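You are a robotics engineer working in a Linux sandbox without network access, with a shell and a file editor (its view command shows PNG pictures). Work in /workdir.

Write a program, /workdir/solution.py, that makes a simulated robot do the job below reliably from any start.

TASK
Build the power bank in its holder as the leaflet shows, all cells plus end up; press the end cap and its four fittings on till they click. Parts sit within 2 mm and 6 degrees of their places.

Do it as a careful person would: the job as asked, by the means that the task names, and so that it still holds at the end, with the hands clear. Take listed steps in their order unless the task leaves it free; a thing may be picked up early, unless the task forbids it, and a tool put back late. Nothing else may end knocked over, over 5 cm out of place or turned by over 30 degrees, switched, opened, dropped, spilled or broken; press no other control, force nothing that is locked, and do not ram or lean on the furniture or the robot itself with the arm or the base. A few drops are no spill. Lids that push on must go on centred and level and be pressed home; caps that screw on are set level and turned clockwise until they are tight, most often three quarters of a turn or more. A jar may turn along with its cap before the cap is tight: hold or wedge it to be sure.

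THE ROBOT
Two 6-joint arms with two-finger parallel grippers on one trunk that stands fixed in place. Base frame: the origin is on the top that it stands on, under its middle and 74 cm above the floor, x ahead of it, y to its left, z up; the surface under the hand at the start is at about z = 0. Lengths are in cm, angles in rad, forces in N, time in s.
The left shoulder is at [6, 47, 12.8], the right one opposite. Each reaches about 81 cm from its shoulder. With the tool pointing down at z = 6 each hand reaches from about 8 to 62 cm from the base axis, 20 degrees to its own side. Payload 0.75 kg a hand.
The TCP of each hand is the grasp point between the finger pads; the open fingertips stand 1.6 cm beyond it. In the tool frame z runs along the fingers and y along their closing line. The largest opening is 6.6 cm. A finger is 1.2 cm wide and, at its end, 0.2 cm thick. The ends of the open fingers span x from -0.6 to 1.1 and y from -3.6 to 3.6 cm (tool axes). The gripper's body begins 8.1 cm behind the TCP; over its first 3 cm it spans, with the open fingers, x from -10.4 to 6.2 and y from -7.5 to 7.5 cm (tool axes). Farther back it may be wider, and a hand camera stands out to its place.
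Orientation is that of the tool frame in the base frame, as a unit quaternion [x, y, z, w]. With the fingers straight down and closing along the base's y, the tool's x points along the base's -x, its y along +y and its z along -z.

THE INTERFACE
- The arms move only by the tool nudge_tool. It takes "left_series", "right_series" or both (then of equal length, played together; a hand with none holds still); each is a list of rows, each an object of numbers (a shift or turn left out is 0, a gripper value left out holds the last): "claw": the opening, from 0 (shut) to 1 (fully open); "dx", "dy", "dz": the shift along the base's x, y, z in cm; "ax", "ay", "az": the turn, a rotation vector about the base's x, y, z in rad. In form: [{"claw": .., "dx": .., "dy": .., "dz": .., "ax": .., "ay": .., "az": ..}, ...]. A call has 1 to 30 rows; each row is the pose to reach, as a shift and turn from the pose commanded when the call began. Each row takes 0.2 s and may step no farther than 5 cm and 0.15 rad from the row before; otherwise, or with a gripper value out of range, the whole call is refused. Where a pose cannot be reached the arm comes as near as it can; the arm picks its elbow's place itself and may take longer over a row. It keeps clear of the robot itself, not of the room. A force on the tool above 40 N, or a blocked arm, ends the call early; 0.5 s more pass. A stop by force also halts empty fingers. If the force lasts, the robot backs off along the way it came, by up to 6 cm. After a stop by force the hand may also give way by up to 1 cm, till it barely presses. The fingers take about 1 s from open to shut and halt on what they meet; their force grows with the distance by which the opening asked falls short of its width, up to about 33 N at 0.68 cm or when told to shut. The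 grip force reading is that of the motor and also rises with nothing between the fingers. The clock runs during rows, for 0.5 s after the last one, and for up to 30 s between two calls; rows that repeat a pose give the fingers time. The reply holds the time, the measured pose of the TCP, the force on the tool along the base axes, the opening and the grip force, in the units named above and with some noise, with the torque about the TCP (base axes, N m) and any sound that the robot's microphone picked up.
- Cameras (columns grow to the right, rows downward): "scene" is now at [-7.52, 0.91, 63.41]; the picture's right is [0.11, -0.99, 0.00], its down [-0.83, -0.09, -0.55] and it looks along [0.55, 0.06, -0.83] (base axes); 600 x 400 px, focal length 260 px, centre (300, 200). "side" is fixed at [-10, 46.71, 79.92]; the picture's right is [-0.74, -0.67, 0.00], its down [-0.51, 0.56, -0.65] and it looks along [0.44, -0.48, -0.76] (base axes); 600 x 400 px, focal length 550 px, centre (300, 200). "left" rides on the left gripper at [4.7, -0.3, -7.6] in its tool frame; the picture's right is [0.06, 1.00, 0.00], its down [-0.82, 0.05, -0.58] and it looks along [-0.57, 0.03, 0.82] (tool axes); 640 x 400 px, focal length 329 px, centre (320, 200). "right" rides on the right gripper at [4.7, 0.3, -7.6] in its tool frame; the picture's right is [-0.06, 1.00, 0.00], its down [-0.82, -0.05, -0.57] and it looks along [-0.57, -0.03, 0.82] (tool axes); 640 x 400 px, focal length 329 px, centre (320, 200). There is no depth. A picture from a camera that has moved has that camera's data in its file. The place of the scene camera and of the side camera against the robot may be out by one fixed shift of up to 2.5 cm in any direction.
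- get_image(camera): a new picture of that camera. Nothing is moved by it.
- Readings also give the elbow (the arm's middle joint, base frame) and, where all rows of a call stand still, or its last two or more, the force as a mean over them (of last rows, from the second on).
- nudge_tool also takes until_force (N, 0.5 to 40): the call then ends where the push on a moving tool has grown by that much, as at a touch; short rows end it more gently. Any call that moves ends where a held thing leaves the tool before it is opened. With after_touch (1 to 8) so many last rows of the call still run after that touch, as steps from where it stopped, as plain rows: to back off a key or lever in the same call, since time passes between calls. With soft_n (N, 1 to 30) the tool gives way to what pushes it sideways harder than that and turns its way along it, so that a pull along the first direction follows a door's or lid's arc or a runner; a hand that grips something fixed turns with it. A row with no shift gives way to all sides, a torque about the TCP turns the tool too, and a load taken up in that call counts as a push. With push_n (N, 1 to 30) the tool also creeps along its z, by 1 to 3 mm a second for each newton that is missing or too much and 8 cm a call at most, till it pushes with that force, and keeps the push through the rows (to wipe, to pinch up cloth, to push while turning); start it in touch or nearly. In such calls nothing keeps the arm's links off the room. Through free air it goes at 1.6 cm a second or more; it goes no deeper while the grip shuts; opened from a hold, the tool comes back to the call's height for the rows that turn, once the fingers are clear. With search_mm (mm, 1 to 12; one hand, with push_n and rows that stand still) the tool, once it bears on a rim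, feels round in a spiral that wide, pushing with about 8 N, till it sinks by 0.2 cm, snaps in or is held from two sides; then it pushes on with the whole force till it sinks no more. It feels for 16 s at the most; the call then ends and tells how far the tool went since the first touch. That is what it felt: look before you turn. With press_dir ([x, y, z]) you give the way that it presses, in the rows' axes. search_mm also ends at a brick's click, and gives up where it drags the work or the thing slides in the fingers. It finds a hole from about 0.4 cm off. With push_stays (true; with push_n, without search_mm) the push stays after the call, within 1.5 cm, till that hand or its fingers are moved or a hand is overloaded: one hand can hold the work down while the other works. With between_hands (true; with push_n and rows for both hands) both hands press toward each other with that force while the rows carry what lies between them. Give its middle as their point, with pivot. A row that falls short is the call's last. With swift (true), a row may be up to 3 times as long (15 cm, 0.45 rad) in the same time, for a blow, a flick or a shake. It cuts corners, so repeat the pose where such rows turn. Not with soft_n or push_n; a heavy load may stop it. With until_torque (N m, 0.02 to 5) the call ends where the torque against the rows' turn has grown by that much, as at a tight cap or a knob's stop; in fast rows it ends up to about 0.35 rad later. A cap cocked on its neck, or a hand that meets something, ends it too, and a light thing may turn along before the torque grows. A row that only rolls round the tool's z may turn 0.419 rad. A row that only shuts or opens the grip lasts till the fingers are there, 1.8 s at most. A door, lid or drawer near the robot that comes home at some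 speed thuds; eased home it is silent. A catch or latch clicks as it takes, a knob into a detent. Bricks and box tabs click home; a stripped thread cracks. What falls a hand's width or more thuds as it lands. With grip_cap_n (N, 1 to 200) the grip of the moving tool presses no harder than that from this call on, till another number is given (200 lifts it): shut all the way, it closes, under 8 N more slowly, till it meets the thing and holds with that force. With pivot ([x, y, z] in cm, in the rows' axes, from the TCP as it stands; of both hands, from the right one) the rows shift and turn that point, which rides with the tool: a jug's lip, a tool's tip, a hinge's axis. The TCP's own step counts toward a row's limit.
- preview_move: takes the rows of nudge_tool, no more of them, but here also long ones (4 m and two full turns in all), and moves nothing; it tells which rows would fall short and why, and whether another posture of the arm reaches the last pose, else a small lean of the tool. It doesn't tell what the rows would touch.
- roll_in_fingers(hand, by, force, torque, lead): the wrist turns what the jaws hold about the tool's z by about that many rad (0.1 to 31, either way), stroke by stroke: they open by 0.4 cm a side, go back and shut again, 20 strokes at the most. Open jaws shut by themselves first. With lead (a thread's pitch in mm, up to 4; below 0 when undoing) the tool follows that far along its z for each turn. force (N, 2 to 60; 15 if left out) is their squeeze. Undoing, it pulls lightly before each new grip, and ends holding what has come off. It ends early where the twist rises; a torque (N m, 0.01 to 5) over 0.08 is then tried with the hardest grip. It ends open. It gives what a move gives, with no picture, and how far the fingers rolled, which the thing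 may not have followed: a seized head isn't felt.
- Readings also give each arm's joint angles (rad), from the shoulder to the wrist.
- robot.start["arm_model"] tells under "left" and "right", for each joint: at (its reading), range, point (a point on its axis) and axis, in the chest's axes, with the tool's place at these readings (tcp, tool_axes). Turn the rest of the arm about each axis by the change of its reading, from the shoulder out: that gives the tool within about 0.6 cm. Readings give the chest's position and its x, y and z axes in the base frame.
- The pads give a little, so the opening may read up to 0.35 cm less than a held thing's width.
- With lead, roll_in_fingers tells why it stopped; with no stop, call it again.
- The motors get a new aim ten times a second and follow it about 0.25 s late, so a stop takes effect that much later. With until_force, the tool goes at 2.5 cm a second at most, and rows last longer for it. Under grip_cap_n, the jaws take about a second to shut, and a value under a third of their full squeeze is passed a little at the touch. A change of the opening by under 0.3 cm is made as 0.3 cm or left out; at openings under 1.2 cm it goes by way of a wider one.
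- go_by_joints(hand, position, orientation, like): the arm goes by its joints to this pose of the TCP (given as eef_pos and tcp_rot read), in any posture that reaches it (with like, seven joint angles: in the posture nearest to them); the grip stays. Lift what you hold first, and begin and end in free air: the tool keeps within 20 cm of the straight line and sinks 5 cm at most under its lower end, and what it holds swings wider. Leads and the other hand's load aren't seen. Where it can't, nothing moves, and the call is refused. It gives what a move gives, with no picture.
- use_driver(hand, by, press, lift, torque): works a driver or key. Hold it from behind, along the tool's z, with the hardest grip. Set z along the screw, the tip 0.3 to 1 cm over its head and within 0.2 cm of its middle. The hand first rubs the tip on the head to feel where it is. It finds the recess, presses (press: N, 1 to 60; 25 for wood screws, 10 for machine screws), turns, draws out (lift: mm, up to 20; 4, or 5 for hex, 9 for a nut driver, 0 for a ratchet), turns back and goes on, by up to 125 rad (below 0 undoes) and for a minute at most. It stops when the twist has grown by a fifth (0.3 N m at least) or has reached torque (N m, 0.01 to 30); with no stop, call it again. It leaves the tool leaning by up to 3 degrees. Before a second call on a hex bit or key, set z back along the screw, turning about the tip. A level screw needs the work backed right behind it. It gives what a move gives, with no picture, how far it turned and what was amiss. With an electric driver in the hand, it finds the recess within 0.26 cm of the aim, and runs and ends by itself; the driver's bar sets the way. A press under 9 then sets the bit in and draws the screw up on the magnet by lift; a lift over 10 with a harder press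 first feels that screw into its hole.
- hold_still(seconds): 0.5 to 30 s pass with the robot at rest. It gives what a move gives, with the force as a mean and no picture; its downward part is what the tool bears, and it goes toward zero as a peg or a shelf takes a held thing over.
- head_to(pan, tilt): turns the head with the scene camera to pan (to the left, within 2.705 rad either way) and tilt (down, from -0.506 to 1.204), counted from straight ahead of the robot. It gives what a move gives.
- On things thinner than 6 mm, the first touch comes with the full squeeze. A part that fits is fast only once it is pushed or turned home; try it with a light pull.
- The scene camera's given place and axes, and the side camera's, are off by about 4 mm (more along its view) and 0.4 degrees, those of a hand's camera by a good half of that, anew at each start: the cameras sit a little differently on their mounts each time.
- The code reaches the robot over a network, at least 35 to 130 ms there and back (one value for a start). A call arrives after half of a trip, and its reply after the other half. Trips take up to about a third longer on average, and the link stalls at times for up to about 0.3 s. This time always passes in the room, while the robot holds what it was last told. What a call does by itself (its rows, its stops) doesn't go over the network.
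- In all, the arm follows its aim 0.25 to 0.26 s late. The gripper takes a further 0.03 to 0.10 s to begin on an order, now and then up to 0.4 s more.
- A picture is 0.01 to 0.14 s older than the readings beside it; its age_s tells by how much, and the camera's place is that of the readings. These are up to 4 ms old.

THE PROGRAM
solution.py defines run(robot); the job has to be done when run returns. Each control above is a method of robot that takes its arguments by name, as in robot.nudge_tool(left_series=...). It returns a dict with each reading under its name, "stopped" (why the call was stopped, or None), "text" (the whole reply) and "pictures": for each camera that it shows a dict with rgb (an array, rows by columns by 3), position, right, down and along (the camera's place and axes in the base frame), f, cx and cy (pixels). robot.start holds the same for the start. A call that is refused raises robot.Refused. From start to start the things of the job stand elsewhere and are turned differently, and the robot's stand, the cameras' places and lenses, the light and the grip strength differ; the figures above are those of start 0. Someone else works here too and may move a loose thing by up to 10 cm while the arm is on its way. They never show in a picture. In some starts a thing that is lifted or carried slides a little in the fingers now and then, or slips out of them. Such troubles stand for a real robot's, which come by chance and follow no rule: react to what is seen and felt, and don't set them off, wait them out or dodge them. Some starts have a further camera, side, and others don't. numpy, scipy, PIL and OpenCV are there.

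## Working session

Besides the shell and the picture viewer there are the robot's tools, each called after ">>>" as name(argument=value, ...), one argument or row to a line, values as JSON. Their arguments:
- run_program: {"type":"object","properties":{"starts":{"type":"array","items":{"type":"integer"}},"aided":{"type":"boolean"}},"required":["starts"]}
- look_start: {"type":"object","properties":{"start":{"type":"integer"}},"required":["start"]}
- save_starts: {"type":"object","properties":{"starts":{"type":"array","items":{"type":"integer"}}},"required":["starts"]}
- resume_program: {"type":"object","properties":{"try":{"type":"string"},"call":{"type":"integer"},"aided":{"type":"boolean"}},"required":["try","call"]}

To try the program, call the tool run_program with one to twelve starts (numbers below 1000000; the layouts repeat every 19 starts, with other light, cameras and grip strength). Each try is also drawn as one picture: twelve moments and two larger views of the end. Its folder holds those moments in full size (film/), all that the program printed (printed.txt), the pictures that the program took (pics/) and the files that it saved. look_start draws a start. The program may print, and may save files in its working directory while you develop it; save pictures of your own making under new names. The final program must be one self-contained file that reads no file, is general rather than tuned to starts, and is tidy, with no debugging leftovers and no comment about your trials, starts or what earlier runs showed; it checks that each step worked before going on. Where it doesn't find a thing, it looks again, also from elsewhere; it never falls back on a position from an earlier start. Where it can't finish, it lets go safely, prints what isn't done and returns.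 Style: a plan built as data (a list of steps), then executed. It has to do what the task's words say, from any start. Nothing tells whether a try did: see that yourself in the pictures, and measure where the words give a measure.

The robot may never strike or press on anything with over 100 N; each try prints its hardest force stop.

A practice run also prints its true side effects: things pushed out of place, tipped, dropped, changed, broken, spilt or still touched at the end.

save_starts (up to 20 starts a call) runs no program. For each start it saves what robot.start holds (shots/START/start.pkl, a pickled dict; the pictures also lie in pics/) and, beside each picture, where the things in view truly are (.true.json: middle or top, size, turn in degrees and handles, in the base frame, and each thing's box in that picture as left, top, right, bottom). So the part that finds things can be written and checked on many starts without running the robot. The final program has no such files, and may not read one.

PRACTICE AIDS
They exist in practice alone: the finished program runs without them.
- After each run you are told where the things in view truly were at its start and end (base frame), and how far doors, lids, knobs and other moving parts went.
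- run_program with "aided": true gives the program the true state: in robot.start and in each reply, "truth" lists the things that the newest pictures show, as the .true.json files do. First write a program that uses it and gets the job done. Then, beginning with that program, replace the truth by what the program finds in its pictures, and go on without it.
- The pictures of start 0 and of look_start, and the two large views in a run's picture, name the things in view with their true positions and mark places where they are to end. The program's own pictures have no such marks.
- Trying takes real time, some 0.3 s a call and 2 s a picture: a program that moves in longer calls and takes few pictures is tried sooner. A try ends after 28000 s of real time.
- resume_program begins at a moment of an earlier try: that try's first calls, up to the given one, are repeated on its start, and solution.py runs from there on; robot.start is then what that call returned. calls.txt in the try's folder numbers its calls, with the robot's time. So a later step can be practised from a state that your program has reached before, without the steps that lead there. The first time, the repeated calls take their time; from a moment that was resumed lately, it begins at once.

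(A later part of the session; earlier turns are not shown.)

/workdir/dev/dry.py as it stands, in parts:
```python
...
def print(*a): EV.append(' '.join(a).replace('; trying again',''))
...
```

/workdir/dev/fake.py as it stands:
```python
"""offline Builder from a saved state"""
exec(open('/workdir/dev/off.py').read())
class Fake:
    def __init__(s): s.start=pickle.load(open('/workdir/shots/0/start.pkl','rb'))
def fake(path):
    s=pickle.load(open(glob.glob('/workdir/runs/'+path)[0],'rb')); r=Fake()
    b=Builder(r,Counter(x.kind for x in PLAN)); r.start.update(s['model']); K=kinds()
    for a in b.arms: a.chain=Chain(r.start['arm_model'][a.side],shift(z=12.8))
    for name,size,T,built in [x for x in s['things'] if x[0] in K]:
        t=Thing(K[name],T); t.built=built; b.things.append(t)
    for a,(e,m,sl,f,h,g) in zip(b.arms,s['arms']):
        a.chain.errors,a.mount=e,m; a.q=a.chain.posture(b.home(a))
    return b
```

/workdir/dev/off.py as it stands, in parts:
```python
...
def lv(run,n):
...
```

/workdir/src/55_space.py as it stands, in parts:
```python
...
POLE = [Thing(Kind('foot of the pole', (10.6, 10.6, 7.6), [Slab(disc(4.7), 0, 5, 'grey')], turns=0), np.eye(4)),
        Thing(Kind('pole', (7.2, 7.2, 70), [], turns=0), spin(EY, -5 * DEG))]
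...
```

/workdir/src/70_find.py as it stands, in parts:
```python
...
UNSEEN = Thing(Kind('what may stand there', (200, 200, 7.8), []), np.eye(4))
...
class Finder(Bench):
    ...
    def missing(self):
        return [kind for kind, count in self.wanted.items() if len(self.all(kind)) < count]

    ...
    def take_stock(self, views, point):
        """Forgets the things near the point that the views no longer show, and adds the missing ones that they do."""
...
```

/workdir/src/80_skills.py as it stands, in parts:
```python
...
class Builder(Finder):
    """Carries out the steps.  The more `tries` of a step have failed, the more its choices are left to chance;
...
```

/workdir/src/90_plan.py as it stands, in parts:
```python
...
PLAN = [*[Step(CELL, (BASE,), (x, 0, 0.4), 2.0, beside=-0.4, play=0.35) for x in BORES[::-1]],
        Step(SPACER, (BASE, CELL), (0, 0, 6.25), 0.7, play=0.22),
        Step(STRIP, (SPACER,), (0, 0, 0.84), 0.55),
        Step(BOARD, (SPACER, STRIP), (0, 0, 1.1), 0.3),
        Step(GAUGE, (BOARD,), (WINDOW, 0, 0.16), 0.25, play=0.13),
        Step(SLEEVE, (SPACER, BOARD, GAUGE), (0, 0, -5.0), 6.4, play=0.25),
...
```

>>> run_program(
  starts=[116,117,118,119,120,121,122,123,124,125,126,127],
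)

```text
start 116: the program ran to its end; ended at 1345 s after 972 calls; force stops 0; side effects: none; picture: runs/031_start116/film.png
truly, at the start (base frame, cm): purple cell middle [26.6, 20.2, 3.9], turned -90.0 degrees; purple cell middle [18.2, 15.3, 0.9], turned 89.0 degrees; purple cell middle [19.5, 6.9, 3.3], turned 161.0 degrees; purple cell middle [49.2, 21.9, 3.6], turned -107.0 degrees; purple cell middle [32.0, 16.0, 3.9], turned -90.0 degrees; purple cell middle [32.0, 11.8, 3.9], turned -90.0 degrees; orange cell spacer middle [25.2, 25.6, 1.0], turned 8.0 degrees; contact strip middle [45.8, 23.5, 1.1], turned -92.0 degrees; green charge board middle [39.8, 7.5, 1.4], turned -88.0 degrees; charge gauge middle [45.8, 7.5, 1.3], turned -90.0 degrees; blue aluminium sleeve middle [44.0, -9.6, 3.8], turned -89.0 degrees; white end cap middle [37.8, -21.5, 1.5], turned -90.0 degrees; rubber port cover middle [13.9, -23.9, 0.6], turned 63.0 degrees; rubber port cover middle [26.2, -19.2, 0.9], turned -81.0 degrees; red power button middle [27.4, -26.2, 0.9], turned 174.0 degrees; yellow torch lens middle [19.2, -12.9, 0.6], turned 11.0 degrees
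truly, at the end (base frame, cm): purple cell middle [30.4, -4.6, 4.7], turned -113.0 degrees; purple cell middle [30.4, 3.6, 4.7], turned -129.0 degrees; purple cell middle [30.4, -6.7, 4.7], turned 171.0 degrees; purple cell middle [30.4, 1.5, 4.7], turned -161.0 degrees; purple cell middle [30.4, -0.5, 4.7], turned -113.0 degrees; purple cell middle [30.4, -2.6, 4.7], turned -113.0 degrees; orange cell spacer middle [30.4, -1.5, 8.0], turned -90.0 degrees; contact strip middle [30.4, -1.5, 8.3], turned -90.0 degrees; green charge board middle [30.4, -1.5, 8.9], turned -89.0 degrees; charge gauge middle [30.4, -2.3, 8.9], turned -90.0 degrees; blue aluminium sleeve middle [30.4, -1.5, 6.0], turned -89.0 degrees; white end cap middle [30.4, -1.5, 9.9], turned -89.0 degrees; rubber port cover middle [30.3, 0.5, 10.5], turned 92.0 degrees; rubber port cover middle [30.3, 2.9, 10.5], turned -88.0 degrees; red power button middle [30.4, -4.8, 10.5], turned -148.0 degrees; yellow torch lens middle [30.4, -6.5, 10.5], turned 17.0 degrees
The power bank is built.

start 117: the program ran to its end; ended at 1342 s after 937 calls; force stops 0; side effects: none; picture: runs/031_start117/film.png
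truly, at the start (base frame, cm): purple cell middle [16.6, 20.2, 3.9], turned -90.0 degrees; purple cell middle [9.8, 8.4, 3.3], turned -138.0 degrees; purple cell middle [7.8, -6.3, 3.3], turned -46.0 degrees; purple cell middle [18.2, 30.7, 3.6], turned -168.0 degrees; purple cell middle [22.0, 16.0, 3.9], turned -90.0 degrees; purple cell middle [22.0, 11.8, 3.9], turned -90.0 degrees; orange cell spacer middle [29.8, 23.5, 1.0], turned -88.0 degrees; contact strip middle [35.8, 23.5, 1.1], turned -92.0 degrees; green charge board middle [29.8, 7.5, 1.4], turned -88.0 degrees; charge gauge middle [35.8, 7.5, 1.3], turned -90.0 degrees; blue aluminium sleeve middle [35.3, -10.1, 3.8], turned 78.0 degrees; white end cap middle [27.8, -21.5, 1.5], turned -90.0 degrees; rubber port cover middle [14.1, -1.3, 0.9], turned 127.0 degrees; rubber port cover middle [13.6, -11.6, 0.9], turned 31.0 degrees; yellow torch lens middle [-0.2, -16.2, 0.6], turned -71.0 degrees; red phone middle [25.1, -66.0, 6.7], turned -90.0 degrees
truly, at the end (base frame, cm): purple cell middle [20.3, -0.5, 4.7], turned -84.0 degrees; purple cell middle [20.4, -6.6, 4.7], turned -132.0 degrees; purple cell middle [20.3, 1.6, 4.7], turned 21.0 degrees; purple cell middle [20.3, 3.6, 4.7], turned -72.0 degrees; purple cell middle [20.3, -4.6, 4.7], turned -114.0 degrees; purple cell middle [20.3, -2.5, 4.7], turned -114.0 degrees; orange cell spacer middle [20.3, -1.5, 8.0], turned -90.0 degrees; contact strip middle [20.3, -1.5, 8.3], turned -90.0 degrees; green charge board middle [20.3, -1.5, 8.9], turned -90.0 degrees; charge gauge middle [20.3, -2.3, 8.9], turned -90.0 degrees; blue aluminium sleeve middle [20.3, -1.4, 6.0], turned 90.0 degrees; white end cap middle [20.3, -1.5, 9.9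], turned -90.0 degrees; rubber port cover middle [20.3, 0.5, 10.5], turned 91.0 degrees; rubber port cover middle [20.3, 2.9, 10.5], turned 90.0 degrees; red power button middle [20.3, -4.8, 10.5], turned 41.0 degrees; yellow torch lens middle [20.3, -6.5, 10.5], turned -97.0 degrees
The power bank is built.

start 118: the program ran to its end; ended at 1449 s after 983 calls; force stops 0; side effects: none; picture: runs/031_start118/film.png
truly, at the start (base frame, cm): purple cell middle [6.0, 10.8, 3.3], turned 93.0 degrees; purple cell middle [8.8, 4.3, 3.3], turned 76.0 degrees; purple cell middle [9.6, 8.2, 3.3], turned 6.0 degrees; purple cell middle [16.8, 26.5, 3.6], turned 51.0 degrees; purple cell middle [22.0, 16.0, 3.9], turned -90.0 degrees; purple cell middle [22.0, 11.8, 3.9], turned -90.0 degrees; orange cell spacer middle [29.0, 33.3, 0.9], turned -4.0 degrees; contact strip middle [35.8, 23.5, 1.1], turned -92.0 degrees; green charge board middle [29.8, 7.5, 1.4], turned -88.0 degrees; charge gauge middle [35.8, 7.5, 1.3], turned -90.0 degrees; blue aluminium sleeve middle [32.9, -16.8, 3.8], turned 88.0 degrees; white end cap middle [27.8, -21.5, 1.5], turned -90.0 degrees; rubber port cover middle [7.4, -14.7, 0.6], turned 136.0 degrees; rubber port cover middle [12.1, -21.8, 0.9], turned 138.0 degrees; yellow torch lens middle [4.3, -23.3, 0.6], turned 2.0 degrees; power bank base middle [20.3, -1.5, 2.3], turned -90.0 degrees
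truly, at the end (base frame, cm): purple cell middle [20.3, -0.6, 4.7], turned 100.0 degrees; purple cell middle [20.3, 1.4, 4.7], turned 83.0 degrees; purple cell middle [20.4, -6.8, 4.7], turned -27.0 degrees; purple cell middle [20.3, 3.4, 4.7], turned 117.0 degrees; purple cell middle [20.4, -4.8, 4.7], turned -112.0 degrees; purple cell middle [20.3, -2.7, 4.7], turned -111.0 degrees; orange cell spacer middle [20.3, -1.7, 8.0], turned -90.0 degrees; contact strip middle [20.3, -1.6, 8.3], turned -90.0 degrees; green charge board middle [20.3, -1.6, 8.9], turned -90.0 degrees; charge gauge middle [20.3, -2.4, 8.9], turned -90.0 degrees; blue aluminium sleeve middle [20.3, -1.6, 6.0], turned 91.0 degrees; white end cap middle [20.3, -1.7, 9.9], turned -89.0 degrees; rubber port cover middle [20.3, 0.3, 10.5], turned 92.0 degrees; rubber port cover middle [20.3, 2.7, 10.5], turned 91.0 degrees; red power button middle [20.4, -5.0, 10.5], turned -33.0 degrees; yellow torch lens middle [20.4, -6.7, 10.5], turned -21.0 degrees
The power bank is built.

start 119: the program ran to its end; ended at 1550 s after 1036 calls; force stops 0; side effects: none; picture: runs/031_start119/film.png
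truly, at the start (base frame, cm): purple cell middle [6.3, 10.3, 3.3], turned 25.0 degrees; purple cell middle [7.3, 15.6, 0.9], turned 90.0 degrees; purple cell middle [8.5, -10.2, 0.9], turned -87.0 degrees; purple cell middle [17.4, 27.2, 3.6], turned 91.0 degrees; purple cell middle [22.0, 16.0, 3.9], turned -90.0 degrees; purple cell middle [22.0, 11.8, 3.9], turned -90.0 degrees; orange cell spacer middle [39.5, 25.2, 1.0], turned 91.0 degrees; contact strip middle [35.8, 23.5, 1.1], turned -92.0 degrees; green charge board middle [29.8, 7.5, 1.4], turned -88.0 degrees; charge gauge middle [35.8, 7.5, 1.3], turned -90.0 degrees; blue aluminium sleeve middle [35.3, -21.5, 3.8], turned -92.0 degrees; white end cap middle [27.8, -21.5, 1.5], turned -90.0 degrees; rubber port cover middle [12.1, -18.2, 0.9], turned -178.0 degrees; rubber port cover middle [1.4, -18.1, 0.6], turned -102.0 degrees; yellow torch lens middle [17.1, -25.7, 0.9], turned -104.0 degrees; power bank leaflet middle [52.6, -8.5, 13.3], turned -91.0 degrees
truly, at the end (base frame, cm): purple cell middle [20.4, -6.7, 4.7], turned 30.0 degrees; purple cell middle [20.3, 1.5, 4.7], turned 39.0 degrees; purple cell middle [20.3, 3.5, 4.7], turned 169.0 degrees; purple cell middle [20.4, -0.6, 4.7], turned 157.0 degrees; purple cell middle [20.4, -4.7, 4.7], turned -113.0 degrees; purple cell middle [20.4, -2.6, 4.7], turned -113.0 degrees; orange cell spacer middle [20.4, -1.6, 8.0], turned 90.0 degrees; contact strip middle [20.4, -1.6, 8.3], turned -90.0 degrees; green charge board middle [20.4, -1.6, 8.9], turned -90.0 degrees; charge gauge middle [20.4, -2.4, 8.9], turned -90.0 degrees; blue aluminium sleeve middle [20.4, -1.5, 6.0], turned -90.0 degrees; white end cap middle [20.3, -1.5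, 9.9], turned -90.0 degrees; rubber port cover middle [20.3, 2.9, 10.5], turned 91.0 degrees; rubber port cover middle [20.3, 0.5, 10.5], turned -89.0 degrees; yellow torch lens middle [20.4, -6.5, 10.5], turned -100.0 degrees; red phone middle [25.1, -66.0, 6.7], turned -90.0 degrees
the right hand does not rise; trying again
The power bank is built.

start 120: the program ran to its end; ended at 1425 s after 1023 calls; force stops 0; side effects: none; picture: runs/031_start120/film.png
truly, at the start (base frame, cm): purple cell middle [22.4, 23.3, 3.6], turned 58.0 degrees; purple cell middle [26.6, 16.0, 3.9], turned -90.0 degrees; purple cell middle [22.5, -10.8, 3.6], turned 40.0 degrees; purple cell middle [47.9, 32.3, 3.6], turned -29.0 degrees; purple cell middle [32.0, 16.0, 3.9], turned -90.0 degrees; purple cell middle [32.0, 11.8, 3.9], turned -90.0 degrees; orange cell spacer middle [35.2, 32.6, 1.0], turned 60.0 degrees; contact strip middle [45.8, 23.5, 1.1], turned -92.0 degrees; green charge board middle [39.8, 7.5, 1.4], turned -88.0 degrees; charge gauge middle [45.8, 7.5, 1.3], turned -90.0 degrees; blue aluminium sleeve middle [45.3, -21.5, 3.8], turned -92.0 degrees; white end cap middle [37.8, -21.5, 1.5], turned -90.0 degrees; rubber port cover middle [14.6, -13.6, 0.6], turned -34.0 degrees; rubber port cover middle [23.3, -24.0, 0.9], turned 2.0 degrees; red power button middle [22.0, -6.8, 0.9], turned -10.0 degrees; yellow torch lens middle [16.0, -23.2, 0.6], turned -148.0 degrees
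truly, at the end (base frame, cm): purple cell middle [30.3, 1.5, 4.7], turned 35.0 degrees; purple cell middle [30.3, -0.6, 4.7], turned -113.0 degrees; purple cell middle [30.3, -6.8, 4.7], turned 46.0 degrees; purple cell middle [30.3, -4.7, 4.7], turned -82.0 degrees; purple cell middle [30.2, -2.7, 4.7], turned -113.0 degrees; purple cell middle [30.3, 3.5, 4.7], turned -114.0 degrees; orange cell spacer middle [30.3, -1.6, 8.0], turned 90.0 degrees; contact strip middle [30.3, -1.6, 8.3], turned -90.0 degrees; green charge board middle [30.3, -1.6, 8.9], turned -90.0 degrees; charge gauge middle [30.3, -2.5, 8.9], turned -90.0 degrees; blue aluminium sleeve middle [30.3, -1.6, 6.0], turned -90.0 degrees; white end cap middle [30.3, -1.6, 9.9], turned -90.0 degrees; rubber port cover middle [30.3, 0.4, 10.5], turned -89.0 degrees; rubber port cover middle [30.3, 2.8, 10.5], turned 90.0 degrees; red power button middle [30.3, -4.9, 10.5], turned 57.0 degrees; yellow torch lens middle [30.3, -6.6, 10.5], turned -141.0 degrees
The power bank is built.

start 121: the program ran to its end; ended at 1395 s after 1031 calls; force stops 0; side effects: none; picture: runs/031_start121/film.png
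truly, at the start (base frame, cm): purple cell middle [11.9, 4.7, 3.3], turned -29.0 degrees; purple cell middle [26.6, 16.0, 3.9], turned -90.0 degrees; purple cell middle [18.8, 1.8, 3.3], turned 105.0 degrees; purple cell middle [49.5, 21.1, 3.6], turned 176.0 degrees; purple cell middle [32.0, 16.0, 3.9], turned -90.0 degrees; purple cell middle [32.0, 11.8, 3.9], turned -90.0 degrees; orange cell spacer middle [38.2, 24.9, 1.0], turned 102.0 degrees; contact strip middle [45.8, 23.5, 1.1], turned -92.0 degrees; green charge board middle [39.8, 7.5, 1.4], turned -88.0 degrees; charge gauge middle [45.8, 7.5, 1.3], turned -90.0 degrees; blue aluminium sleeve middle [45.3, -21.5, 3.8], turned -92.0 degrees; white end cap middle [37.8, -21.5, 1.5], turned -90.0 degrees; rubber port cover middle [19.0, -17.0, 0.6], turned -163.0 degrees; rubber port cover middle [11.3, -21.2, 0.6], turned -138.0 degrees; red power button middle [28.0, -26.0, 0.9], turned 88.0 degrees; yellow torch lens middle [25.1, -13.6, 0.9], turned -168.0 degrees
truly, at the end (base frame, cm): purple cell middle [30.3, -4.7, 4.7], turned -22.0 degrees; purple cell middle [30.3, 1.5, 4.7], turned -112.0 degrees; purple cell middle [30.3, -6.7, 4.7], turned 113.0 degrees; purple cell middle [30.3, 3.5, 4.7], turned 121.0 degrees; purple cell middle [30.3, -0.6, 4.7], turned -114.0 degrees; purple cell middle [30.3, -2.6, 4.7], turned -113.0 degrees; orange cell spacer middle [30.3, -1.6, 8.0], turned 90.0 degrees; contact strip middle [30.3, -1.6, 8.3], turned -90.0 degrees; green charge board middle [30.3, -1.6, 8.9], turned -90.0 degrees; charge gauge middle [30.4, -2.4, 8.9], turned -90.0 degrees; blue aluminium sleeve middle [30.3, -1.6, 6.0], turned -90.0 degrees; white end cap middle [30.3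, -1.6, 9.9], turned -90.0 degrees; rubber port cover middle [30.3, 0.4, 10.5], turned -90.0 degrees; rubber port cover middle [30.3, 2.8, 10.5], turned -89.0 degrees; red power button middle [30.3, -4.9, 10.5], turned 124.0 degrees; yellow torch lens middle [30.3, -6.6, 10.5], turned -163.0 degrees
The power bank is built.

start 122: the program ran to its end; ended at 1563 s after 1070 calls; force stops 0; side effects: none; picture: runs/031_start122/film.png
truly, at the start (base frame, cm): purple cell middle [26.6, 20.2, 3.9], turned -90.0 degrees; purple cell middle [17.7, 18.1, 0.9], turned -96.0 degrees; purple cell middle [18.0, 6.2, 0.9], turned -95.0 degrees; purple cell middle [49.1, 23.3, 3.6], turned -112.0 degrees; purple cell middle [32.0, 16.0, 3.9], turned -90.0 degrees; purple cell middle [32.0, 11.8, 3.9], turned -90.0 degrees; orange cell spacer middle [34.9, 30.8, 1.0], turned 39.0 degrees; contact strip middle [45.8, 23.5, 1.1], turned -92.0 degrees; green charge board middle [39.8, 7.5, 1.4], turned -88.0 degrees; charge gauge middle [45.8, 7.5, 1.3], turned -90.0 degrees; blue aluminium sleeve middle [47.0, -7.0, 3.8], turned 100.0 degrees; white end cap middle [37.8, -21.5, 1.5], turned -90.0 degrees; rubber port cover middle [20.8, -7.7, 0.6], turned -30.0 degrees; rubber port cover middle [15.2, -6.8, 0.6], turned 155.0 degrees; yellow torch lens middle [22.2, -22.6, 0.9], turned -64.0 degrees; power bank base middle [30.3, -1.5, 2.3], turned -90.0 degrees
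truly, at the end (base frame, cm): purple cell middle [30.3, -2.4, 4.7], turned -113.0 degrees; purple cell middle [30.2, 3.8, 4.7], turned -22.0 degrees; purple cell middle [30.3, 1.7, 4.7], turned -74.0 degrees; purple cell middle [30.2, -0.3, 4.7], turned -166.0 degrees; purple cell middle [30.3, -4.4, 4.7], turned -116.0 degrees; purple cell middle [30.3, -6.5, 4.7], turned -115.0 degrees; orange cell spacer middle [30.3, -1.4, 8.0], turned -90.0 degrees; contact strip middle [30.3, -1.4, 8.3], turned -90.0 degrees; green charge board middle [30.3, -1.4, 8.9], turned -90.0 degrees; charge gauge middle [30.3, -2.2, 8.9], turned -90.0 degrees; blue aluminium sleeve middle [30.3, -1.3, 6.0], turned 91.0 degrees; white end cap middle [30.3, -1.3, 9.9], turned -90.0 degrees; rubber port cover middle [30.3, 0.7, 10.5], turned -89.0 degrees; rubber port cover middle [30.3, 3.1, 10.5], turned 90.0 degrees; red power button middle [30.3, -4.6, 10.5], turned -87.0 degrees; yellow torch lens middle [30.3, -6.3, 10.5], turned -58.0 degrees
The power bank is built.

start 123: the program ran to its end; ended at 1354 s after 979 calls; force stops 0; side effects: none; picture: runs/031_start123/film.png
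truly, at the start (base frame, cm): purple cell middle [26.6, 20.2, 3.9], turned -90.0 degrees; purple cell middle [10.0, 8.8, 3.3], turned -103.0 degrees; purple cell middle [10.6, 1.6, 3.3], turned -20.0 degrees; purple cell middle [32.0, 20.2, 3.9], turned -90.0 degrees; purple cell middle [32.0, 16.0, 3.9], turned -90.0 degrees; purple cell middle [32.0, 11.8, 3.9], turned -90.0 degrees; orange cell spacer middle [32.6, 28.0, 1.0], turned 176.0 degrees; contact strip middle [45.8, 23.5, 1.1], turned -92.0 degrees; green charge board middle [39.8, 7.5, 1.4], turned -88.0 degrees; charge gauge middle [45.8, 7.5, 1.3], turned -90.0 degrees; blue aluminium sleeve middle [45.3, -21.5, 3.8], turned -92.0 degrees; white end cap middle [37.8, -21.5, 1.5], turned -90.0 degrees; rubber port cover middle [27.6, -20.8, 0.9], turned -124.0 degrees; rubber port cover middle [21.1, -11.2, 0.6], turned 85.0 degrees; red power button middle [24.0, -0.1, 0.9], turned 117.0 degrees; yellow torch lens middle [13.0, -13.3, 0.6], turned -160.0 degrees
truly, at the end (base frame, cm): purple cell middle [30.3, -4.7, 4.7], turned -114.0 degrees; purple cell middle [30.3, -6.8, 4.7], turned -127.0 degrees; purple cell middle [30.3, 3.5, 4.7], turned 16.0 degrees; purple cell middle [30.3, 1.4, 4.7], turned -114.0 degrees; purple cell middle [30.3, -2.7, 4.7], turned -114.0 degrees; purple cell middle [30.3, -0.6, 4.7], turned -113.0 degrees; orange cell spacer middle [30.3, -1.7, 8.0], turned 91.0 degrees; contact strip middle [30.3, -1.6, 8.3], turned -89.0 degrees; green charge board middle [30.3, -1.6, 8.9], turned -89.0 degrees; charge gauge middle [30.4, -2.4, 8.9], turned -89.0 degrees; blue aluminium sleeve middle [30.3, -1.6, 6.0], turned -89.0 degrees; white end cap middle [30.3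, -1.6, 9.9], turned -89.0 degrees; rubber port cover middle [30.2, 2.8, 10.5], turned -89.0 degrees; rubber port cover middle [30.3, 0.4, 10.5], turned 90.0 degrees; red power button middle [30.3, -4.9, 10.5], turned -146.0 degrees; yellow torch lens middle [30.4, -6.6, 10.5], turned -153.0 degrees
The power bank is built.

start 124: the program ran to its end; ended at 1672 s after 1136 calls; force stops 0; side effects: none; picture: runs/031_start124/film.png
truly, at the start (base frame, cm): purple cell middle [7.9, 21.4, 0.9], turned 92.0 degrees; purple cell middle [7.9, 18.0, 0.9], turned -93.0 degrees; purple cell middle [5.1, -13.3, 3.3], turned 132.0 degrees; purple cell middle [22.9, 24.9, 3.6], turned -45.0 degrees; purple cell middle [22.0, 16.0, 3.9], turned -90.0 degrees; purple cell middle [22.0, 11.8, 3.9], turned -90.0 degrees; orange cell spacer middle [25.3, 29.2, 1.0], turned -2.0 degrees; contact strip middle [35.8, 23.5, 1.1], turned -92.0 degrees; green charge board middle [29.8, 7.5, 1.4], turned -88.0 degrees; charge gauge middle [35.8, 7.5, 1.3], turned -90.0 degrees; blue aluminium sleeve middle [34.7, -20.8, 3.8], turned -69.0 degrees; white end cap middle [27.8, -21.5, 1.5], turned -90.0 degrees; rubber port cover middle [20.5, -25.6, 0.9], turned -74.0 degrees; rubber port cover middle [16.2, -18.8, 0.9], turned 167.0 degrees; red power button middle [16.8, -12.2, 0.9], turned -10.0 degrees; yellow torch lens middle [10.0, -6.3, 0.6], turned 32.0 degrees
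truly, at the end (base frame, cm): purple cell middle [20.3, 1.5, 4.7], turned -169.0 degrees; purple cell middle [20.3, 3.6, 4.7], turned -34.0 degrees; purple cell middle [20.4, -4.6, 4.7], turned 107.0 degrees; purple cell middle [20.4, -6.7, 4.7], turned -69.0 degrees; purple cell middle [20.4, -2.6, 4.7], turned -114.0 degrees; purple cell middle [20.4, -0.5, 4.7], turned -113.0 degrees; orange cell spacer middle [20.4, -1.6, 8.0], turned -90.0 degrees; contact strip middle [20.3, -1.6, 8.3], turned -90.0 degrees; green charge board middle [20.3, -1.6, 8.9], turned -90.0 degrees; charge gauge middle [20.3, -2.4, 8.9], turned -90.0 degrees; blue aluminium sleeve middle [20.4, -1.5, 6.0], turned -90.0 degrees; white end cap middle [20.4, -1.5, 9.9], turned -90.0 degrees; rubber port cover middle [20.3, 2.9, 10.5], turned -89.0 degrees; rubber port cover middle [20.3, 0.5, 10.5], turned 91.0 degrees; red power button middle [20.4, -4.8, 10.5], turned 31.0 degrees; yellow torch lens middle [20.4, -6.5, 10.5], turned 97.0 degrees
The power bank is built.

start 125: the program did not end by itself; ended at 251 s after 129 calls; force stops 0; side effects: none; picture: runs/031_start125/film.png
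truly, at the start (base frame, cm): purple cell middle [26.6, 20.2, 3.9], turned -90.0 degrees; purple cell middle [14.9, 16.8, 3.3], turned 73.0 degrees; purple cell middle [18.1, 14.7, 0.9], turned 87.0 degrees; purple cell middle [32.0, 20.2, 3.9], turned -90.0 degrees; purple cell middle [32.0, 16.0, 3.9], turned -90.0 degrees; purple cell middle [32.2, -13.3, 3.6], turned 129.0 degrees; orange cell spacer middle [39.4, 26.9, 1.0], turned 97.0 degrees; contact strip middle [45.8, 23.5, 1.1], turned -92.0 degrees; green charge board middle [39.8, 7.5, 1.4], turned -88.0 degrees; charge gauge middle [45.8, 7.5, 1.3], turned -90.0 degrees; blue aluminium sleeve middle [45.4, -19.3, 3.8], turned 58.0 degrees; white end cap middle [37.8, -21.5, 1.5], turned -90.0 degrees; rubber port cover middle [16.1, -12.0, 0.6], turned 36.0 degrees; rubber port cover middle [23.2, -26.4, 0.9], turned -119.0 degrees; red power button middle [29.2, -23.2, 0.9], turned 66.0 degrees; yellow torch lens middle [21.0, -1.4, 0.6], turned -57.0 degrees
truly, at the end (base frame, cm): purple cell middle [26.6, 20.2, 3.9], turned -90.0 degrees; purple cell middle [14.9, 16.8, 3.3], turned 73.0 degrees; purple cell middle [18.1, 14.7, 0.9], turned 87.0 degrees; purple cell middle [32.0, 20.2, 3.9], turned -90.0 degrees; purple cell middle [32.0, 16.0, 3.9], turned -90.0 degrees; purple cell middle [32.2, -13.3, 3.6], turned 129.0 degrees; orange cell spacer middle [39.4, 26.9, 1.0], turned 97.0 degrees; contact strip middle [45.8, 23.5, 1.1], turned -92.0 degrees; green charge board middle [39.8, 7.5, 1.4], turned -88.0 degrees; charge gauge middle [45.8, 7.5, 1.3], turned -90.0 degrees; blue aluminium sleeve middle [45.4, -19.3, 3.8], turned 58.0 degrees; white end cap middle [37.8, -21.5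, 1.5], turned -90.0 degrees; rubber port cover middle [16.1, -12.0, 0.6], turned 36.0 degrees; rubber port cover middle [23.2, -26.4, 0.9], turned -119.0 degrees; red power button middle [29.2, -23.2, 0.9], turned 66.0 degrees; yellow torch lens middle [21.0, -1.4, 0.6], turned -57.0 degrees

start 126: the program ran to its end; ended at 4195 s after 2564 calls; force stops 0; side effects: none; picture: runs/031_start126/film.png
truly, at the start (base frame, cm): purple cell middle [15.6, 12.4, 3.3], turned -88.0 degrees; purple cell middle [26.6, 16.0, 3.9], turned -90.0 degrees; purple cell middle [22.8, 6.0, 3.6], turned 177.0 degrees; purple cell middle [37.3, 36.4, 0.9], turned 179.0 degrees; purple cell middle [32.0, 16.0, 3.9], turned -90.0 degrees; purple cell middle [32.0, 11.8, 3.9], turned -90.0 degrees; orange cell spacer middle [39.8, 23.5, 1.0], turned -88.0 degrees; contact strip middle [45.8, 23.5, 1.1], turned -92.0 degrees; green charge board middle [39.8, 7.5, 1.4], turned -88.0 degrees; charge gauge middle [45.8, 7.5, 1.3], turned -90.0 degrees; blue aluminium sleeve middle [46.6, -15.9, 3.8], turned 116.0 degrees; white end cap middle [37.8, -21.5, 1.5], turned -90.0 degrees; rubber port cover middle [23.3, -3.9, 0.9], turned 108.0 degrees; rubber port cover middle [24.2, -20.6, 0.9], turned -74.0 degrees; red power button middle [9.7, -1.4, 0.6], turned -27.0 degrees; yellow torch lens middle [23.6, -9.0, 0.9], turned 0.0 degrees
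truly, at the end (base frame, cm): purple cell middle [30.3, 1.5, 4.7], turned -81.0 degrees; purple cell middle [30.3, -0.6, 4.7], turned -113.0 degrees; purple cell middle [30.4, -6.7, 4.7], turned -176.0 degrees; purple cell middle [30.3, 3.5, 4.7], turned -48.0 degrees; purple cell middle [30.3, -4.7, 4.7], turned -114.0 degrees; purple cell middle [30.3, -2.6, 4.7], turned -113.0 degrees; orange cell spacer middle [30.4, -1.6, 8.0], turned -90.0 degrees; contact strip middle [30.4, -1.6, 8.3], turned -90.0 degrees; green charge board middle [30.4, -1.6, 8.9], turned -90.0 degrees; charge gauge middle [45.8, 7.5, 1.3], turned -90.0 degrees; blue aluminium sleeve middle [46.6, -15.9, 3.8], turned 116.0 degrees; white end cap middle [37.8, -21.5, 1.5], turned -90.0 degrees; rubber port cover middle [23.3, -3.9, 0.9], turned 108.0 degrees; rubber port cover middle [24.2, -20.6, 0.9], turned -74.0 degrees; red power button middle [9.7, -1.4, 0.6], turned -27.0 degrees; yellow torch lens middle [23.6, -9.0, 0.9], turned 0.0 degrees
the board does not sit right; trying again
the board is not where it was; trying again
the board is nowhere to be seen; trying again
the board is nowhere to be seen; trying again
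the board is nowhere to be seen; trying again
the board is nowhere to be seen; trying again
the board is nowhere to be seen; trying again
the board is nowhere to be seen; trying again
Stopped: too many tries have failed.  Not done: board, gauge, sleeve, end cap, red button, yellow lens, port cover, port cover.

start 127: the program ran to its end; ended at 1546 s after 1098 calls; force stops 0; side effects: none; picture: runs/031_start127/film.png
truly, at the start (base frame, cm): purple cell middle [17.3, 18.6, 0.9], turned 91.0 degrees; purple cell middle [26.6, 16.0, 3.9], turned -90.0 degrees; purple cell middle [22.4, -10.4, 3.6], turned 13.0 degrees; purple cell middle [32.0, 20.2, 3.9], turned -90.0 degrees; purple cell middle [32.0, 16.0, 3.9], turned -90.0 degrees; purple cell middle [32.0, 11.8, 3.9], turned -90.0 degrees; orange cell spacer middle [33.2, 31.3, 1.0], turned 44.0 degrees; contact strip middle [45.8, 23.5, 1.1], turned -92.0 degrees; green charge board middle [39.8, 7.5, 1.4], turned -88.0 degrees; charge gauge middle [45.8, 7.5, 1.3], turned -90.0 degrees; blue aluminium sleeve middle [48.0, -13.6, 3.8], turned -94.0 degrees; white end cap middle [37.8, -21.5, 1.5], turned -90.0 degrees; rubber port cover middle [13.1, -18.6, 0.6], turned -69.0 degrees; red power button middle [14.0, -10.0, 0.6], turned -73.0 degrees; yellow torch lens middle [19.3, 7.9, 0.6], turned 114.0 degrees; power bank base middle [30.3, -1.5, 2.3], turned -90.0 degrees
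truly, at the end (base frame, cm): purple cell middle [30.3, 3.5, 4.7], turned 52.0 degrees; purple cell middle [30.3, -0.6, 4.7], turned -113.0 degrees; purple cell middle [30.3, -6.7, 4.7], turned 18.0 degrees; purple cell middle [30.3, 1.5, 4.7], turned -114.0 degrees; purple cell middle [30.3, -2.6, 4.7], turned -114.0 degrees; purple cell middle [30.3, -4.7, 4.7], turned -114.0 degrees; orange cell spacer middle [30.3, -1.6, 8.0], turned 91.0 degrees; contact strip middle [30.3, -1.6, 8.3], turned -89.0 degrees; green charge board middle [30.3, -1.6, 8.9], turned -89.0 degrees; charge gauge middle [30.3, -2.4, 8.9], turned -88.0 degrees; blue aluminium sleeve middle [30.3, -1.6, 6.0], turned -89.0 degrees; white end cap middle [30.3, -1.6, 9.9], turned -89.0 degrees; rubber port cover middle [30.2, 2.8, 10.5], turned -90.0 degrees; rubber port cover middle [30.3, 0.4, 10.5], turned -89.0 degrees; red power button middle [30.3, -4.9, 10.5], turned -68.0 degrees; yellow torch lens middle [30.3, -6.6, 10.5], turned 120.0 degrees
the cell is not where it was; trying again
The power bank is built.
```

```bash
cd /workdir; ls runs/031_start125 | grep -v "^[ov]0" ; cat runs/031_start125/printed.txt | tail; tail -5 runs/031_start125/calls.txt; grep -v "creep\|stops so far" runs/031_start125/log.txt | cut -c1-170 | tail -32
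```

```text
cal.pkl
calls.txt
film
film.png
log.txt
moves.pkl
pics
printed.txt
solution.py
125 244.3 s get_image
126 249.3 s nudge_tool
127 249.3 s get_image
128 251.3 s nudge_tool
129 251.3 s get_image
  locate 94 rack agree 0.73 moved [ 1.1 -0.4  0. ] mm [-0. -0.  0.] deg at [28.84 15.66  0.3 ] tilt 0.0
  locate 94 cell agree 0.99 moved [-0.  -0.4 -0. ] mm [-0.  0. -0.] deg at [26.08 20.01  0.58] tilt 0.2
EXAMINE [32.15 22.04  1.  ] left [96, 98]
  locate 98 mat agree 0.96 moved [ 1.  -0.2 -0. ] mm [-0.   0.   0.1] deg at [35.22 -1.79  0.3 ] tilt 0.0
  locate 98 rack agree 0.64 moved [-1.6  0.8  0. ] mm [-0. -0. -0.] deg at [28.68 15.74  0.3 ] tilt 0.0
  locate 98 cell agree 0.91 moved [-0.1  0.6  0. ] mm [ 0. -0. -0.] deg at [31.41 20.05  0.65] tilt 0.2
  FOUND spacer [38.95 26.71  1.05] z 0.37 tilt 0 yaw -83 ['0.66', '0.88']
EXAMINE [16.69 18.28  1.  ] left [100, 102]
  locate 102 mat agree 0.78 moved [-0.4  0.1 -0. ] mm [-0.  0.  0.] deg at [35.18 -1.78  0.3 ] tilt 0.0
  locate 102 cell agree 0.43 moved [-0.  -0.4 -0. ] mm [-0.   0.   0.4] deg at [20.77 14.51  1.23] tilt 91.9
  FOUND cell [14.35 16.66  3.24] z -0.01 tilt 0 yaw -6 ['0.86', '0.92']
EXAMINE [45.18  8.12  1.  ] left [104, 106]
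  locate 106 mat agree 1.00 moved [-1.9  0.  -0. ] mm [ 0.   0.  -0.1] deg at [34.99 -1.78  0.3 ] tilt 0.0
  locate 106 board agree 0.79 moved [-1.1  1.6 -0. ] mm [0.  0.  0.1] deg at [39.17  7.37  1.03] tilt 0.1
EXAMINE [20.59 -1.49  1.  ] right [109, 111]
  locate 111 mat agree 0.68 moved [ 2.  -3.6  0. ] mm [-0.  0. -0.] deg at [35.19 -2.14  0.3 ] tilt 0.0
  FOUND yellow lens [20.41 -1.46  0.6 ] z 0.02 tilt 0 yaw -6 ['0.78', '0.89']
EXAMINE [-3.75 -3.37  1.  ] right [113, 115]
EXAMINE [33.77 14.82  1.  ] left [119, 121]
  locate 121 mat agree 0.63 moved [ 0.6  3.6 -0. ] mm [-0.  0.  0.] deg at [35.25 -1.78  0.3 ] tilt 0.0
  locate 121 rack agree 0.70 moved [0.6 0.5 0. ] mm [-0.  -0.  -0.3] deg at [28.75 15.79  0.3 ] tilt 0.0
  locate 121 board agree 0.72 moved [ 0.5 -1.5  0. ] mm [-0.  -0.   0.1] deg at [39.22  7.22  1.03] tilt 0.1
  locate 121 cell agree 1.00 moved [-0.3 -0.5  0. ] mm [-0. -0. -0.] deg at [31.44 15.82  0.63] tilt 0.4
  locate 121 cell agree 0.86 moved [0.1 0.2 0. ] mm [ 0. -0. -0.] deg at [31.42 20.07  0.65] tilt 0.2
EXAMINE [44.95 27.    1.  ] left [123, 125]
  locate 125 mat agree 0.90 moved [-3.9  1.4 -0. ] mm [ 0.   0.  -0.1] deg at [34.87 -1.65  0.3 ] tilt 0.0
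  locate 125 spacer agree 0.92 moved [-1.5  0.5  0. ] mm [ 0.   0.  -0.1] deg at [38.8  26.76  0.37] tilt 0.3
  FOUND contact strip [45.2  23.31  1.19] z 1.05 tilt 0 yaw -92 ['0.54', '0.99']
EXAMINE [41.11 31.19  1.  ] left [127, 129]
  locate 129 mat agree 0.73 moved [-0.1  0.1  0. ] mm [0. 0. 0.] deg at [34.85 -1.64  0.3 ] tilt 0.0
  locate 129 spacer agree 0.95 moved [ 0.1 -0.5  0. ] mm [-0.   0.   0.1] deg at [38.81 26.71  0.37] tilt 0.3
  locate 129 contact strip agree 0.66 moved [ 0.2 -0.6  0. ] mm [ 0.  -0.   0.3] deg at [45.21 23.26  1.05] tilt 0.1
```

```bash
cd /workdir && grep -v "creep\|stops so far" runs/031_start126/log.txt | cut -c1-170 | awk '/STEP 8/,0' | head -70
```

```text
STEP 8 board 547 time 1427 cpu 127
 PICK 547 board left [39.86  7.76  1.44] tilt 0 gap 1.4 tool z [ 0.   -0.11 -0.99]
  locate 549 board agree 0.95 moved [ 0.   0.3 -0.3] mm [ 0.1  0.1 -0.2] deg at [39.86  7.79  1.01] tilt 0.2
  locate 551 board agree 0.81 moved [-0.1  0.5  0.5] mm [0.2 0.1 0.1] deg at [39.85  7.83  1.06] tilt 0.2
  locate 551 board agree 0.81 moved [-0.   0.1  0.1] mm [0.  0.1 0. ] deg at [39.85  7.84  1.07] tilt 0.3
  locate 551 board agree 0.81 moved [0.1 0.4 0.5] mm [-0.   0.1 -0. ] deg at [39.85  7.83  1.05] tilt 0.1
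  locate 554 board agree 0.83 moved [0.2 0.4 0.3] mm [ 0.  -0.1  0. ] deg at [39.88  7.86  1.07] tilt 0.0
  jaws [ 0.1 -0.2  0.1] mm [ 0. -0.  0.] deg w 1.88
  grip 562 True agree 0.95 moved [-0.1  0.1  0.6] mm [-0.3 -0.7  0.4] deg w 1.88
  tips in part [-0.2 -0.1]
  grip 564 True agree 0.86 moved [-0.  -0.1 -0. ] mm [ 0.3  0.1 -0.1] deg w 1.88
  locate 564 spacer agree 0.77 moved [-0.2  0.1 -0.2] mm [ 0.  -0.   0.3] deg at [30.42 -1.27  7.34] tilt 0.1
  grip 566 True agree 0.89 moved [ 0.1  0.1 -0.1] mm [0.1 0.1 0.1] deg w 1.88
  locate 566 spacer agree 0.86 moved [ 0.2 -0.1 -0.1] mm [ 0.  -0.  -0.1] deg at [30.44 -1.28  7.33] tilt 0.1
  grip 569 True agree 0.91 moved [-0.4 -0.   0.8] mm [-0.2 -0.4 -0.1] deg w 1.88
  locate 569 spacer agree 0.83 moved [-0.2  0.2  0.2] mm [ 0.  -0.  -0.1] deg at [30.42 -1.26  7.36] tilt 0.1
  SINK 580 from [-0.2 -0.4  5.3] mm [-0.2  0.   0.1] deg rests -0.12 owed 0.45 now [ 0.8 -1.1 -1.2] mm [-0.6 -0.   0.1] deg
  jaws [-0.4 -0.2  0.3] mm [-0.2  0.2  0.2] deg w 2.88
  locate 585 board agree 0.90 moved [ 0.7 -0.4 -0.1] mm [ 0. -0. -0.] deg at [30.48 -1.3   8.45] tilt 0.1
  locate 585 board agree 0.97 moved [ 0.2 -1.8 -2.9] mm [-1.7  1.9 -0.4] deg at [30.51 -1.48  8.16] tilt 2.4
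  locate 587 board agree 0.69 moved [-0.1  0.2  0.1] mm [ 0. -0.  0.] deg at [30.5  -1.46  8.16] tilt 2.4
  locate 587 board agree 0.69 moved [-0.1  0.2  0.1] mm [ 0. -0.  0.] deg at [30.5  -1.46  8.16] tilt 2.4
  locate 587 board agree 0.69 moved [-0.1  0.2  0.1] mm [ 0. -0.  0.] deg at [30.5  -1.46  8.16] tilt 2.4
  locate 587 board agree 0.91 moved [-0.2  0.8  1.5] mm [ 1.  -2.4  0.3] deg at [30.48 -1.38  8.31] tilt 0.9
  locate 587 spacer agree 0.70 moved [0.1 0.1 0.3] mm [ 0.  0. -0.] deg at [30.49 -1.27  7.39] tilt 0.2
RESULT board False [ 1.1 -0.1 -1.7] mm [ 0.5 -0.7 -0.1] deg
PRINT 587 the board does not sit right; trying again
 PICK 587 board right [30.48 -1.37  8.71] tilt 1 gap 1.4 tool z [ 0.01 -0.01 -1.  ]
  locate 590 board agree 0.98 moved [-0.1  1.1  0.6] mm [ 1.  -0.8 -0.1] deg at [30.47 -1.26  8.37] tilt 1.5
  locate 592 board agree 0.97 moved [0.3 0.1 0.1] mm [0.2 0.6 0. ] deg at [30.5  -1.25  8.38] tilt 1.1
  locate 592 board agree 0.97 moved [-0.  -0.1  0.1] mm [-0.1  0.8  0.1] deg at [30.49 -1.26  8.39] tilt 0.5
  locate 592 board agree 0.16 moved [0.3 0.1 0. ] mm [ 0.  -0.   0.2] deg at [31.64  2.72  1.  ] tilt 0.0
PRINT 592 the board is not where it was; trying again
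EXAMINE [30.49 -1.26  1.  ] right [594, 596]
  locate 596 mat agree 0.86 moved [-0.3 -3.7 -0. ] mm [-0.  0.  0.] deg at [35.89 -1.42  0.3 ] tilt 0.0
OVERVIEW 598
EXAMINE [31.56 10.65  1.  ] left [600, 602]
  locate 602 mat agree 0.50 moved [-0.3  1.4 -0. ] mm [-0.   0.  -0.2] deg at [35.86 -1.27  0.3 ] tilt 0.0
  locate 602 rack agree 0.87 moved [-3.3  4.1  0. ] mm [-0.  -0.  -0.1] deg at [29.08 16.64  0.3 ] tilt 0.0
EXAMINE [27.47 10.91  1.  ] left [604, 606]
  locate 606 mat agree 0.80 moved [ 1.1 -0.5 -0. ] mm [-0.   0.   0.1] deg at [35.97 -1.32  0.3 ] tilt 0.0
  locate 606 rack agree 0.85 moved [ 0.3 -0.2  0. ] mm [-0.  -0.  -0.1] deg at [29.11 16.63  0.3 ] tilt 0.0
EXAMINE [24.99 14.08  1.  ] left [608, 610]
  locate 610 mat agree 0.96 moved [ 0.1  0.6 -0. ] mm [-0.   0.   0.1] deg at [35.97 -1.27  0.3 ] tilt 0.0
  locate 610 rack agree 0.72 moved [ 0.6 -0.5  0. ] mm [-0.  -0.   0.1] deg at [29.17 16.57  0.3 ] tilt 0.0
EXAMINE [24.97 19.34  1.  ] left [612, 614]
  locate 614 mat agree 0.70 moved [-0.2  0.1 -0. ] mm [-0.   0.  -0.1] deg at [35.95 -1.26  0.3 ] tilt 0.0
  locate 614 rack agree 0.79 moved [-0.2  0.   0. ] mm [-0. -0. -0.] deg at [29.15 16.58  0.3 ] tilt 0.0
EXAMINE [26.01 23.25  1.  ] left [616, 618]
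  locate 618 mat agree 0.69 moved [-0.3 -0.1 -0. ] mm [-0.  0. -0.] deg at [35.93 -1.26  0.3 ] tilt 0.0
  locate 618 rack agree 0.78 moved [-0.2 -0.4  0. ] mm [-0. -0. -0.] deg at [29.12 16.53  0.3 ] tilt 0.0
EXAMINE [30.01 23.05  1.  ] left [620, 622]
  locate 622 mat agree 0.91 moved [ 0.6 -0.4 -0. ] mm [-0.  0. -0.] deg at [35.98 -1.3   0.3 ] tilt 0.0
  locate 622 rack agree 0.75 moved [-0.1 -0.6  0. ] mm [-0.  -0.   0.1] deg at [29.11 16.48  0.3 ] tilt 0.0
EXAMINE [33.47 21.04  1.  ] left [624, 626]
  locate 626 mat agree 0.86 moved [ 0.6  0.4 -0. ] mm [-0.  0.  0.] deg at [36.05 -1.27  0.3 ] tilt 0.0
  locate 626 rack agree 0.72 moved [-0.3  0.9  0. ] mm [-0. -0. -0.] deg at [29.08 16.57  0.3 ] tilt 0.0
EXAMINE [33.88 14.16  1.  ] left [628, 630]
  locate 630 mat agree 0.77 moved [ 0.2 -0.  -0. ] mm [-0.  0.  0.] deg at [36.07 -1.27  0.3 ] tilt 0.0
  locate 630 rack agree 0.80 moved [-0.1  0.3  0. ] mm [-0. -0.  0.] deg at [29.07 16.6   0.3 ] tilt 0.0
EXAMINE [50.83 -9.14  1.  ] right [633, 635]
  locate 635 sleeve agree 0.91 moved [ 0.1 -0.9 -0. ] mm [0.  0.  0.1] deg at [ 46.8  -15.61   0.36] tilt 0.5
EXAMINE [ 50.87 -23.98   1.  ] right [637, 639]
  locate 639 sleeve agree 0.84 moved [0.  1.1 0. ] mm [ 0.   0.  -0.2] deg at [ 46.81 -15.49   0.36] tilt 0.5
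EXAMINE [ 48.45 -33.84   1.  ] right [641, 643]
EXAMINE [ 23.07 -33.98   1.  ] right [645, 647]
  locate 647 mat agree 0.97 moved [-1.3  1.2 -0. ] mm [ 0.  0. -0.] deg at [35.94 -1.15  0.3 ] tilt 0.0
EXAMINE [22.56 31.41  1.  ] left [650, 652]
  locate 652 mat agree 0.88 moved [-0.1 -0.9 -0. ] mm [-0.  0. -0.] deg at [35.93 -1.24  0.3 ] tilt 0.0
EXAMINE [47.79 31.76  1.  ] left [654, 656]
```

```bash
cd /workdir && ls -la --time-style=full-iso runs/031_start125/{log.txt,v0129.pkl,v0127.pkl,calls.txt,film.png} runs/031_start12[467]/calls.txt; cat > dev/an40.py <<'E'
exec(open('/workdir/dev/fake.py').read())
import time,resource,faulthandler
faulthandler.enable(); faulthandler.dump_traceback_later(60,exit=True)
views=[lv('031_start125',n) for n in (127,129)]; b=Builder(Fake(),Counter(x.kind for x in PLAN))
b.things=POLE+[t for t in views[-1].things[2:] if t.kind.name!='what may stand there']+[UNSEEN]
print([k.name for k in b.missing()])
t0=time.time(); b.take_stock(views,np.array([41.11,31.19,1])); print(time.time()-t0,[k.name for k in b.missing()],resource.getrusage(0).ru_maxrss/1e3)
E
python3 dev/an40.py; grep -v "creep\|stops so far\|locate" runs/031_start125/log.txt | cut -c1-170 | head -60; free -m
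```

```text
-rw-r--r-- 1 agent agent   26367 1970-01-01 00:00:00.000000000 +0000 runs/031_start124/calls.txt
-rw-r--r-- 1 agent agent    2747 1970-01-01 00:00:00.000000000 +0000 runs/031_start125/calls.txt
-rw-r--r-- 1 agent agent 1552929 1970-01-01 00:00:00.000000000 +0000 runs/031_start125/film.png
-rw-r--r-- 1 agent agent    6768 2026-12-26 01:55:38.931730183 +0000 runs/031_start125/log.txt
-rw-r--r-- 1 agent agent  299094 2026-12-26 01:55:34.296212546 +0000 runs/031_start125/v0127.pkl
-rw-r--r-- 1 agent agent  301267 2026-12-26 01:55:36.079730063 +0000 runs/031_start125/v0129.pkl
-rw-r--r-- 1 agent agent   61205 1970-01-01 00:00:00.000000000 +0000 runs/031_start126/calls.txt
-rw-r--r-- 1 agent agent   25385 1970-01-01 00:00:00.000000000 +0000 runs/031_start127/calls.txt
['port cover']
0.47726011276245117 ['port cover'] 151.924
OVERVIEW 4
  FOUND mat [33.62 -3.    0.45] z 0.30 tilt 0 yaw -89 ['0.59']
  FOUND leaflet [57.76 -1.09 13.54] z 0.31 tilt 27 yaw -90 ['0.69']
  FOUND holder [28.73 -2.33  0.7 ] z 0.30 tilt 0 yaw -91 ['0.77']
  FOUND rack [27.62 14.93  1.05] z 0.30 tilt 0 yaw -90 ['0.82']
CALIBRATED [29.7  -1.63  0.3 ] head [ 1.6  9.2 13.5] mm [ 0.  -0.  -0.5] deg [array([ 0.23,  0.01,  1.09,  0.12, -0.36,  0.79]), array([-0.29,  0.46, -0.96,  1.37,  0.11,
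SAVED cal.pkl call 43
STEP 0 cell 43 time 93 cpu 13
OVERVIEW 45
EXAMINE [ 51.15 -22.68   1.  ] right [47, 49]
  FOUND sleeve [ 44.91 -19.37   3.86] z 0.31 tilt 1 yaw -122 ['0.75', '0.66']
EXAMINE [ 39.49 -22.37   1.  ] right [51, 53]
  FOUND end cap [ 37.13 -21.63   1.63] z 1.13 tilt 0 yaw -90 ['0.97', '0.99']
EXAMINE [ 35.22 -15.54   1.  ] right [55, 57]
  FOUND cell [ 31.55 -13.36   3.61] z 0.36 tilt 0 yaw -6 ['0.83', '1.00']
EXAMINE [ 29.11 -23.43   1.  ] right [59, 61]
  FOUND red button [ 28.55 -23.23   0.89] z 0.32 tilt 0 yaw -6 ['0.88', '1.00']
EXAMINE [ 22.66 -26.47   1.  ] right [63, 65]
  FOUND gauge [ 22.56 -26.36   0.61] z 0.31 tilt 0 yaw -119 ['0.25', '0.75']
EXAMINE [ 15.37 -12.35   1.  ] right [67, 69]
  FOUND port cover [ 15.53 -12.04   0.55] z 0.02 tilt 0 yaw -145 ['0.71', '1.00']
EXAMINE [24.46  9.94  1.  ] left [72, 74]
EXAMINE [28.46 10.19  1.  ] left [76, 78]
  FOUND board [39.28  7.21  1.43] z 1.03 tilt 0 yaw -88 ['0.61', '0.76']
  FOUND cell [26.08 20.04  3.83] z 0.58 tilt 0 yaw -6 ['0.99', '0.00']
  FOUND cell [31.47 15.82  3.88] z 0.63 tilt 0 yaw -6 ['0.94', '0.92']
EXAMINE [32.38 11.    1.  ] left [80, 82]
EXAMINE [24.8  13.99  1.  ] left [84, 86]
  FOUND cell [17.55 14.65  1.12] z 1.23 tilt 92 yaw -93 ['0.71', '0.65']
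EXAMINE [24.54 17.99  1.  ] left [88, 90]
  FOUND cell [31.42 19.98  3.9 ] z 0.65 tilt 0 yaw -6 ['0.98', '0.00']
EXAMINE [25.47 21.88  1.  ] left [92, 94]
EXAMINE [32.15 22.04  1.  ] left [96, 98]
  FOUND spacer [38.95 26.71  1.05] z 0.37 tilt 0 yaw -83 ['0.66', '0.88']
EXAMINE [16.69 18.28  1.  ] left [100, 102]
  FOUND cell [14.35 16.66  3.24] z -0.01 tilt 0 yaw -6 ['0.86', '0.92']
EXAMINE [45.18  8.12  1.  ] left [104, 106]
EXAMINE [20.59 -1.49  1.  ] right [109, 111]
  FOUND yellow lens [20.41 -1.46  0.6 ] z 0.02 tilt 0 yaw -6 ['0.78', '0.89']
EXAMINE [-3.75 -3.37  1.  ] right [113, 115]
EXAMINE [33.77 14.82  1.  ] left [119, 121]
EXAMINE [44.95 27.    1.  ] left [123, 125]
  FOUND contact strip [45.2  23.31  1.19] z 1.05 tilt 0 yaw -92 ['0.54', '0.99']
EXAMINE [41.11 31.19  1.  ] left [127, 129]
               total        used        free      shared  buff/cache   available
Mem:            3984         473        2580          13        1197        3511
Swap:              0           0           0
```

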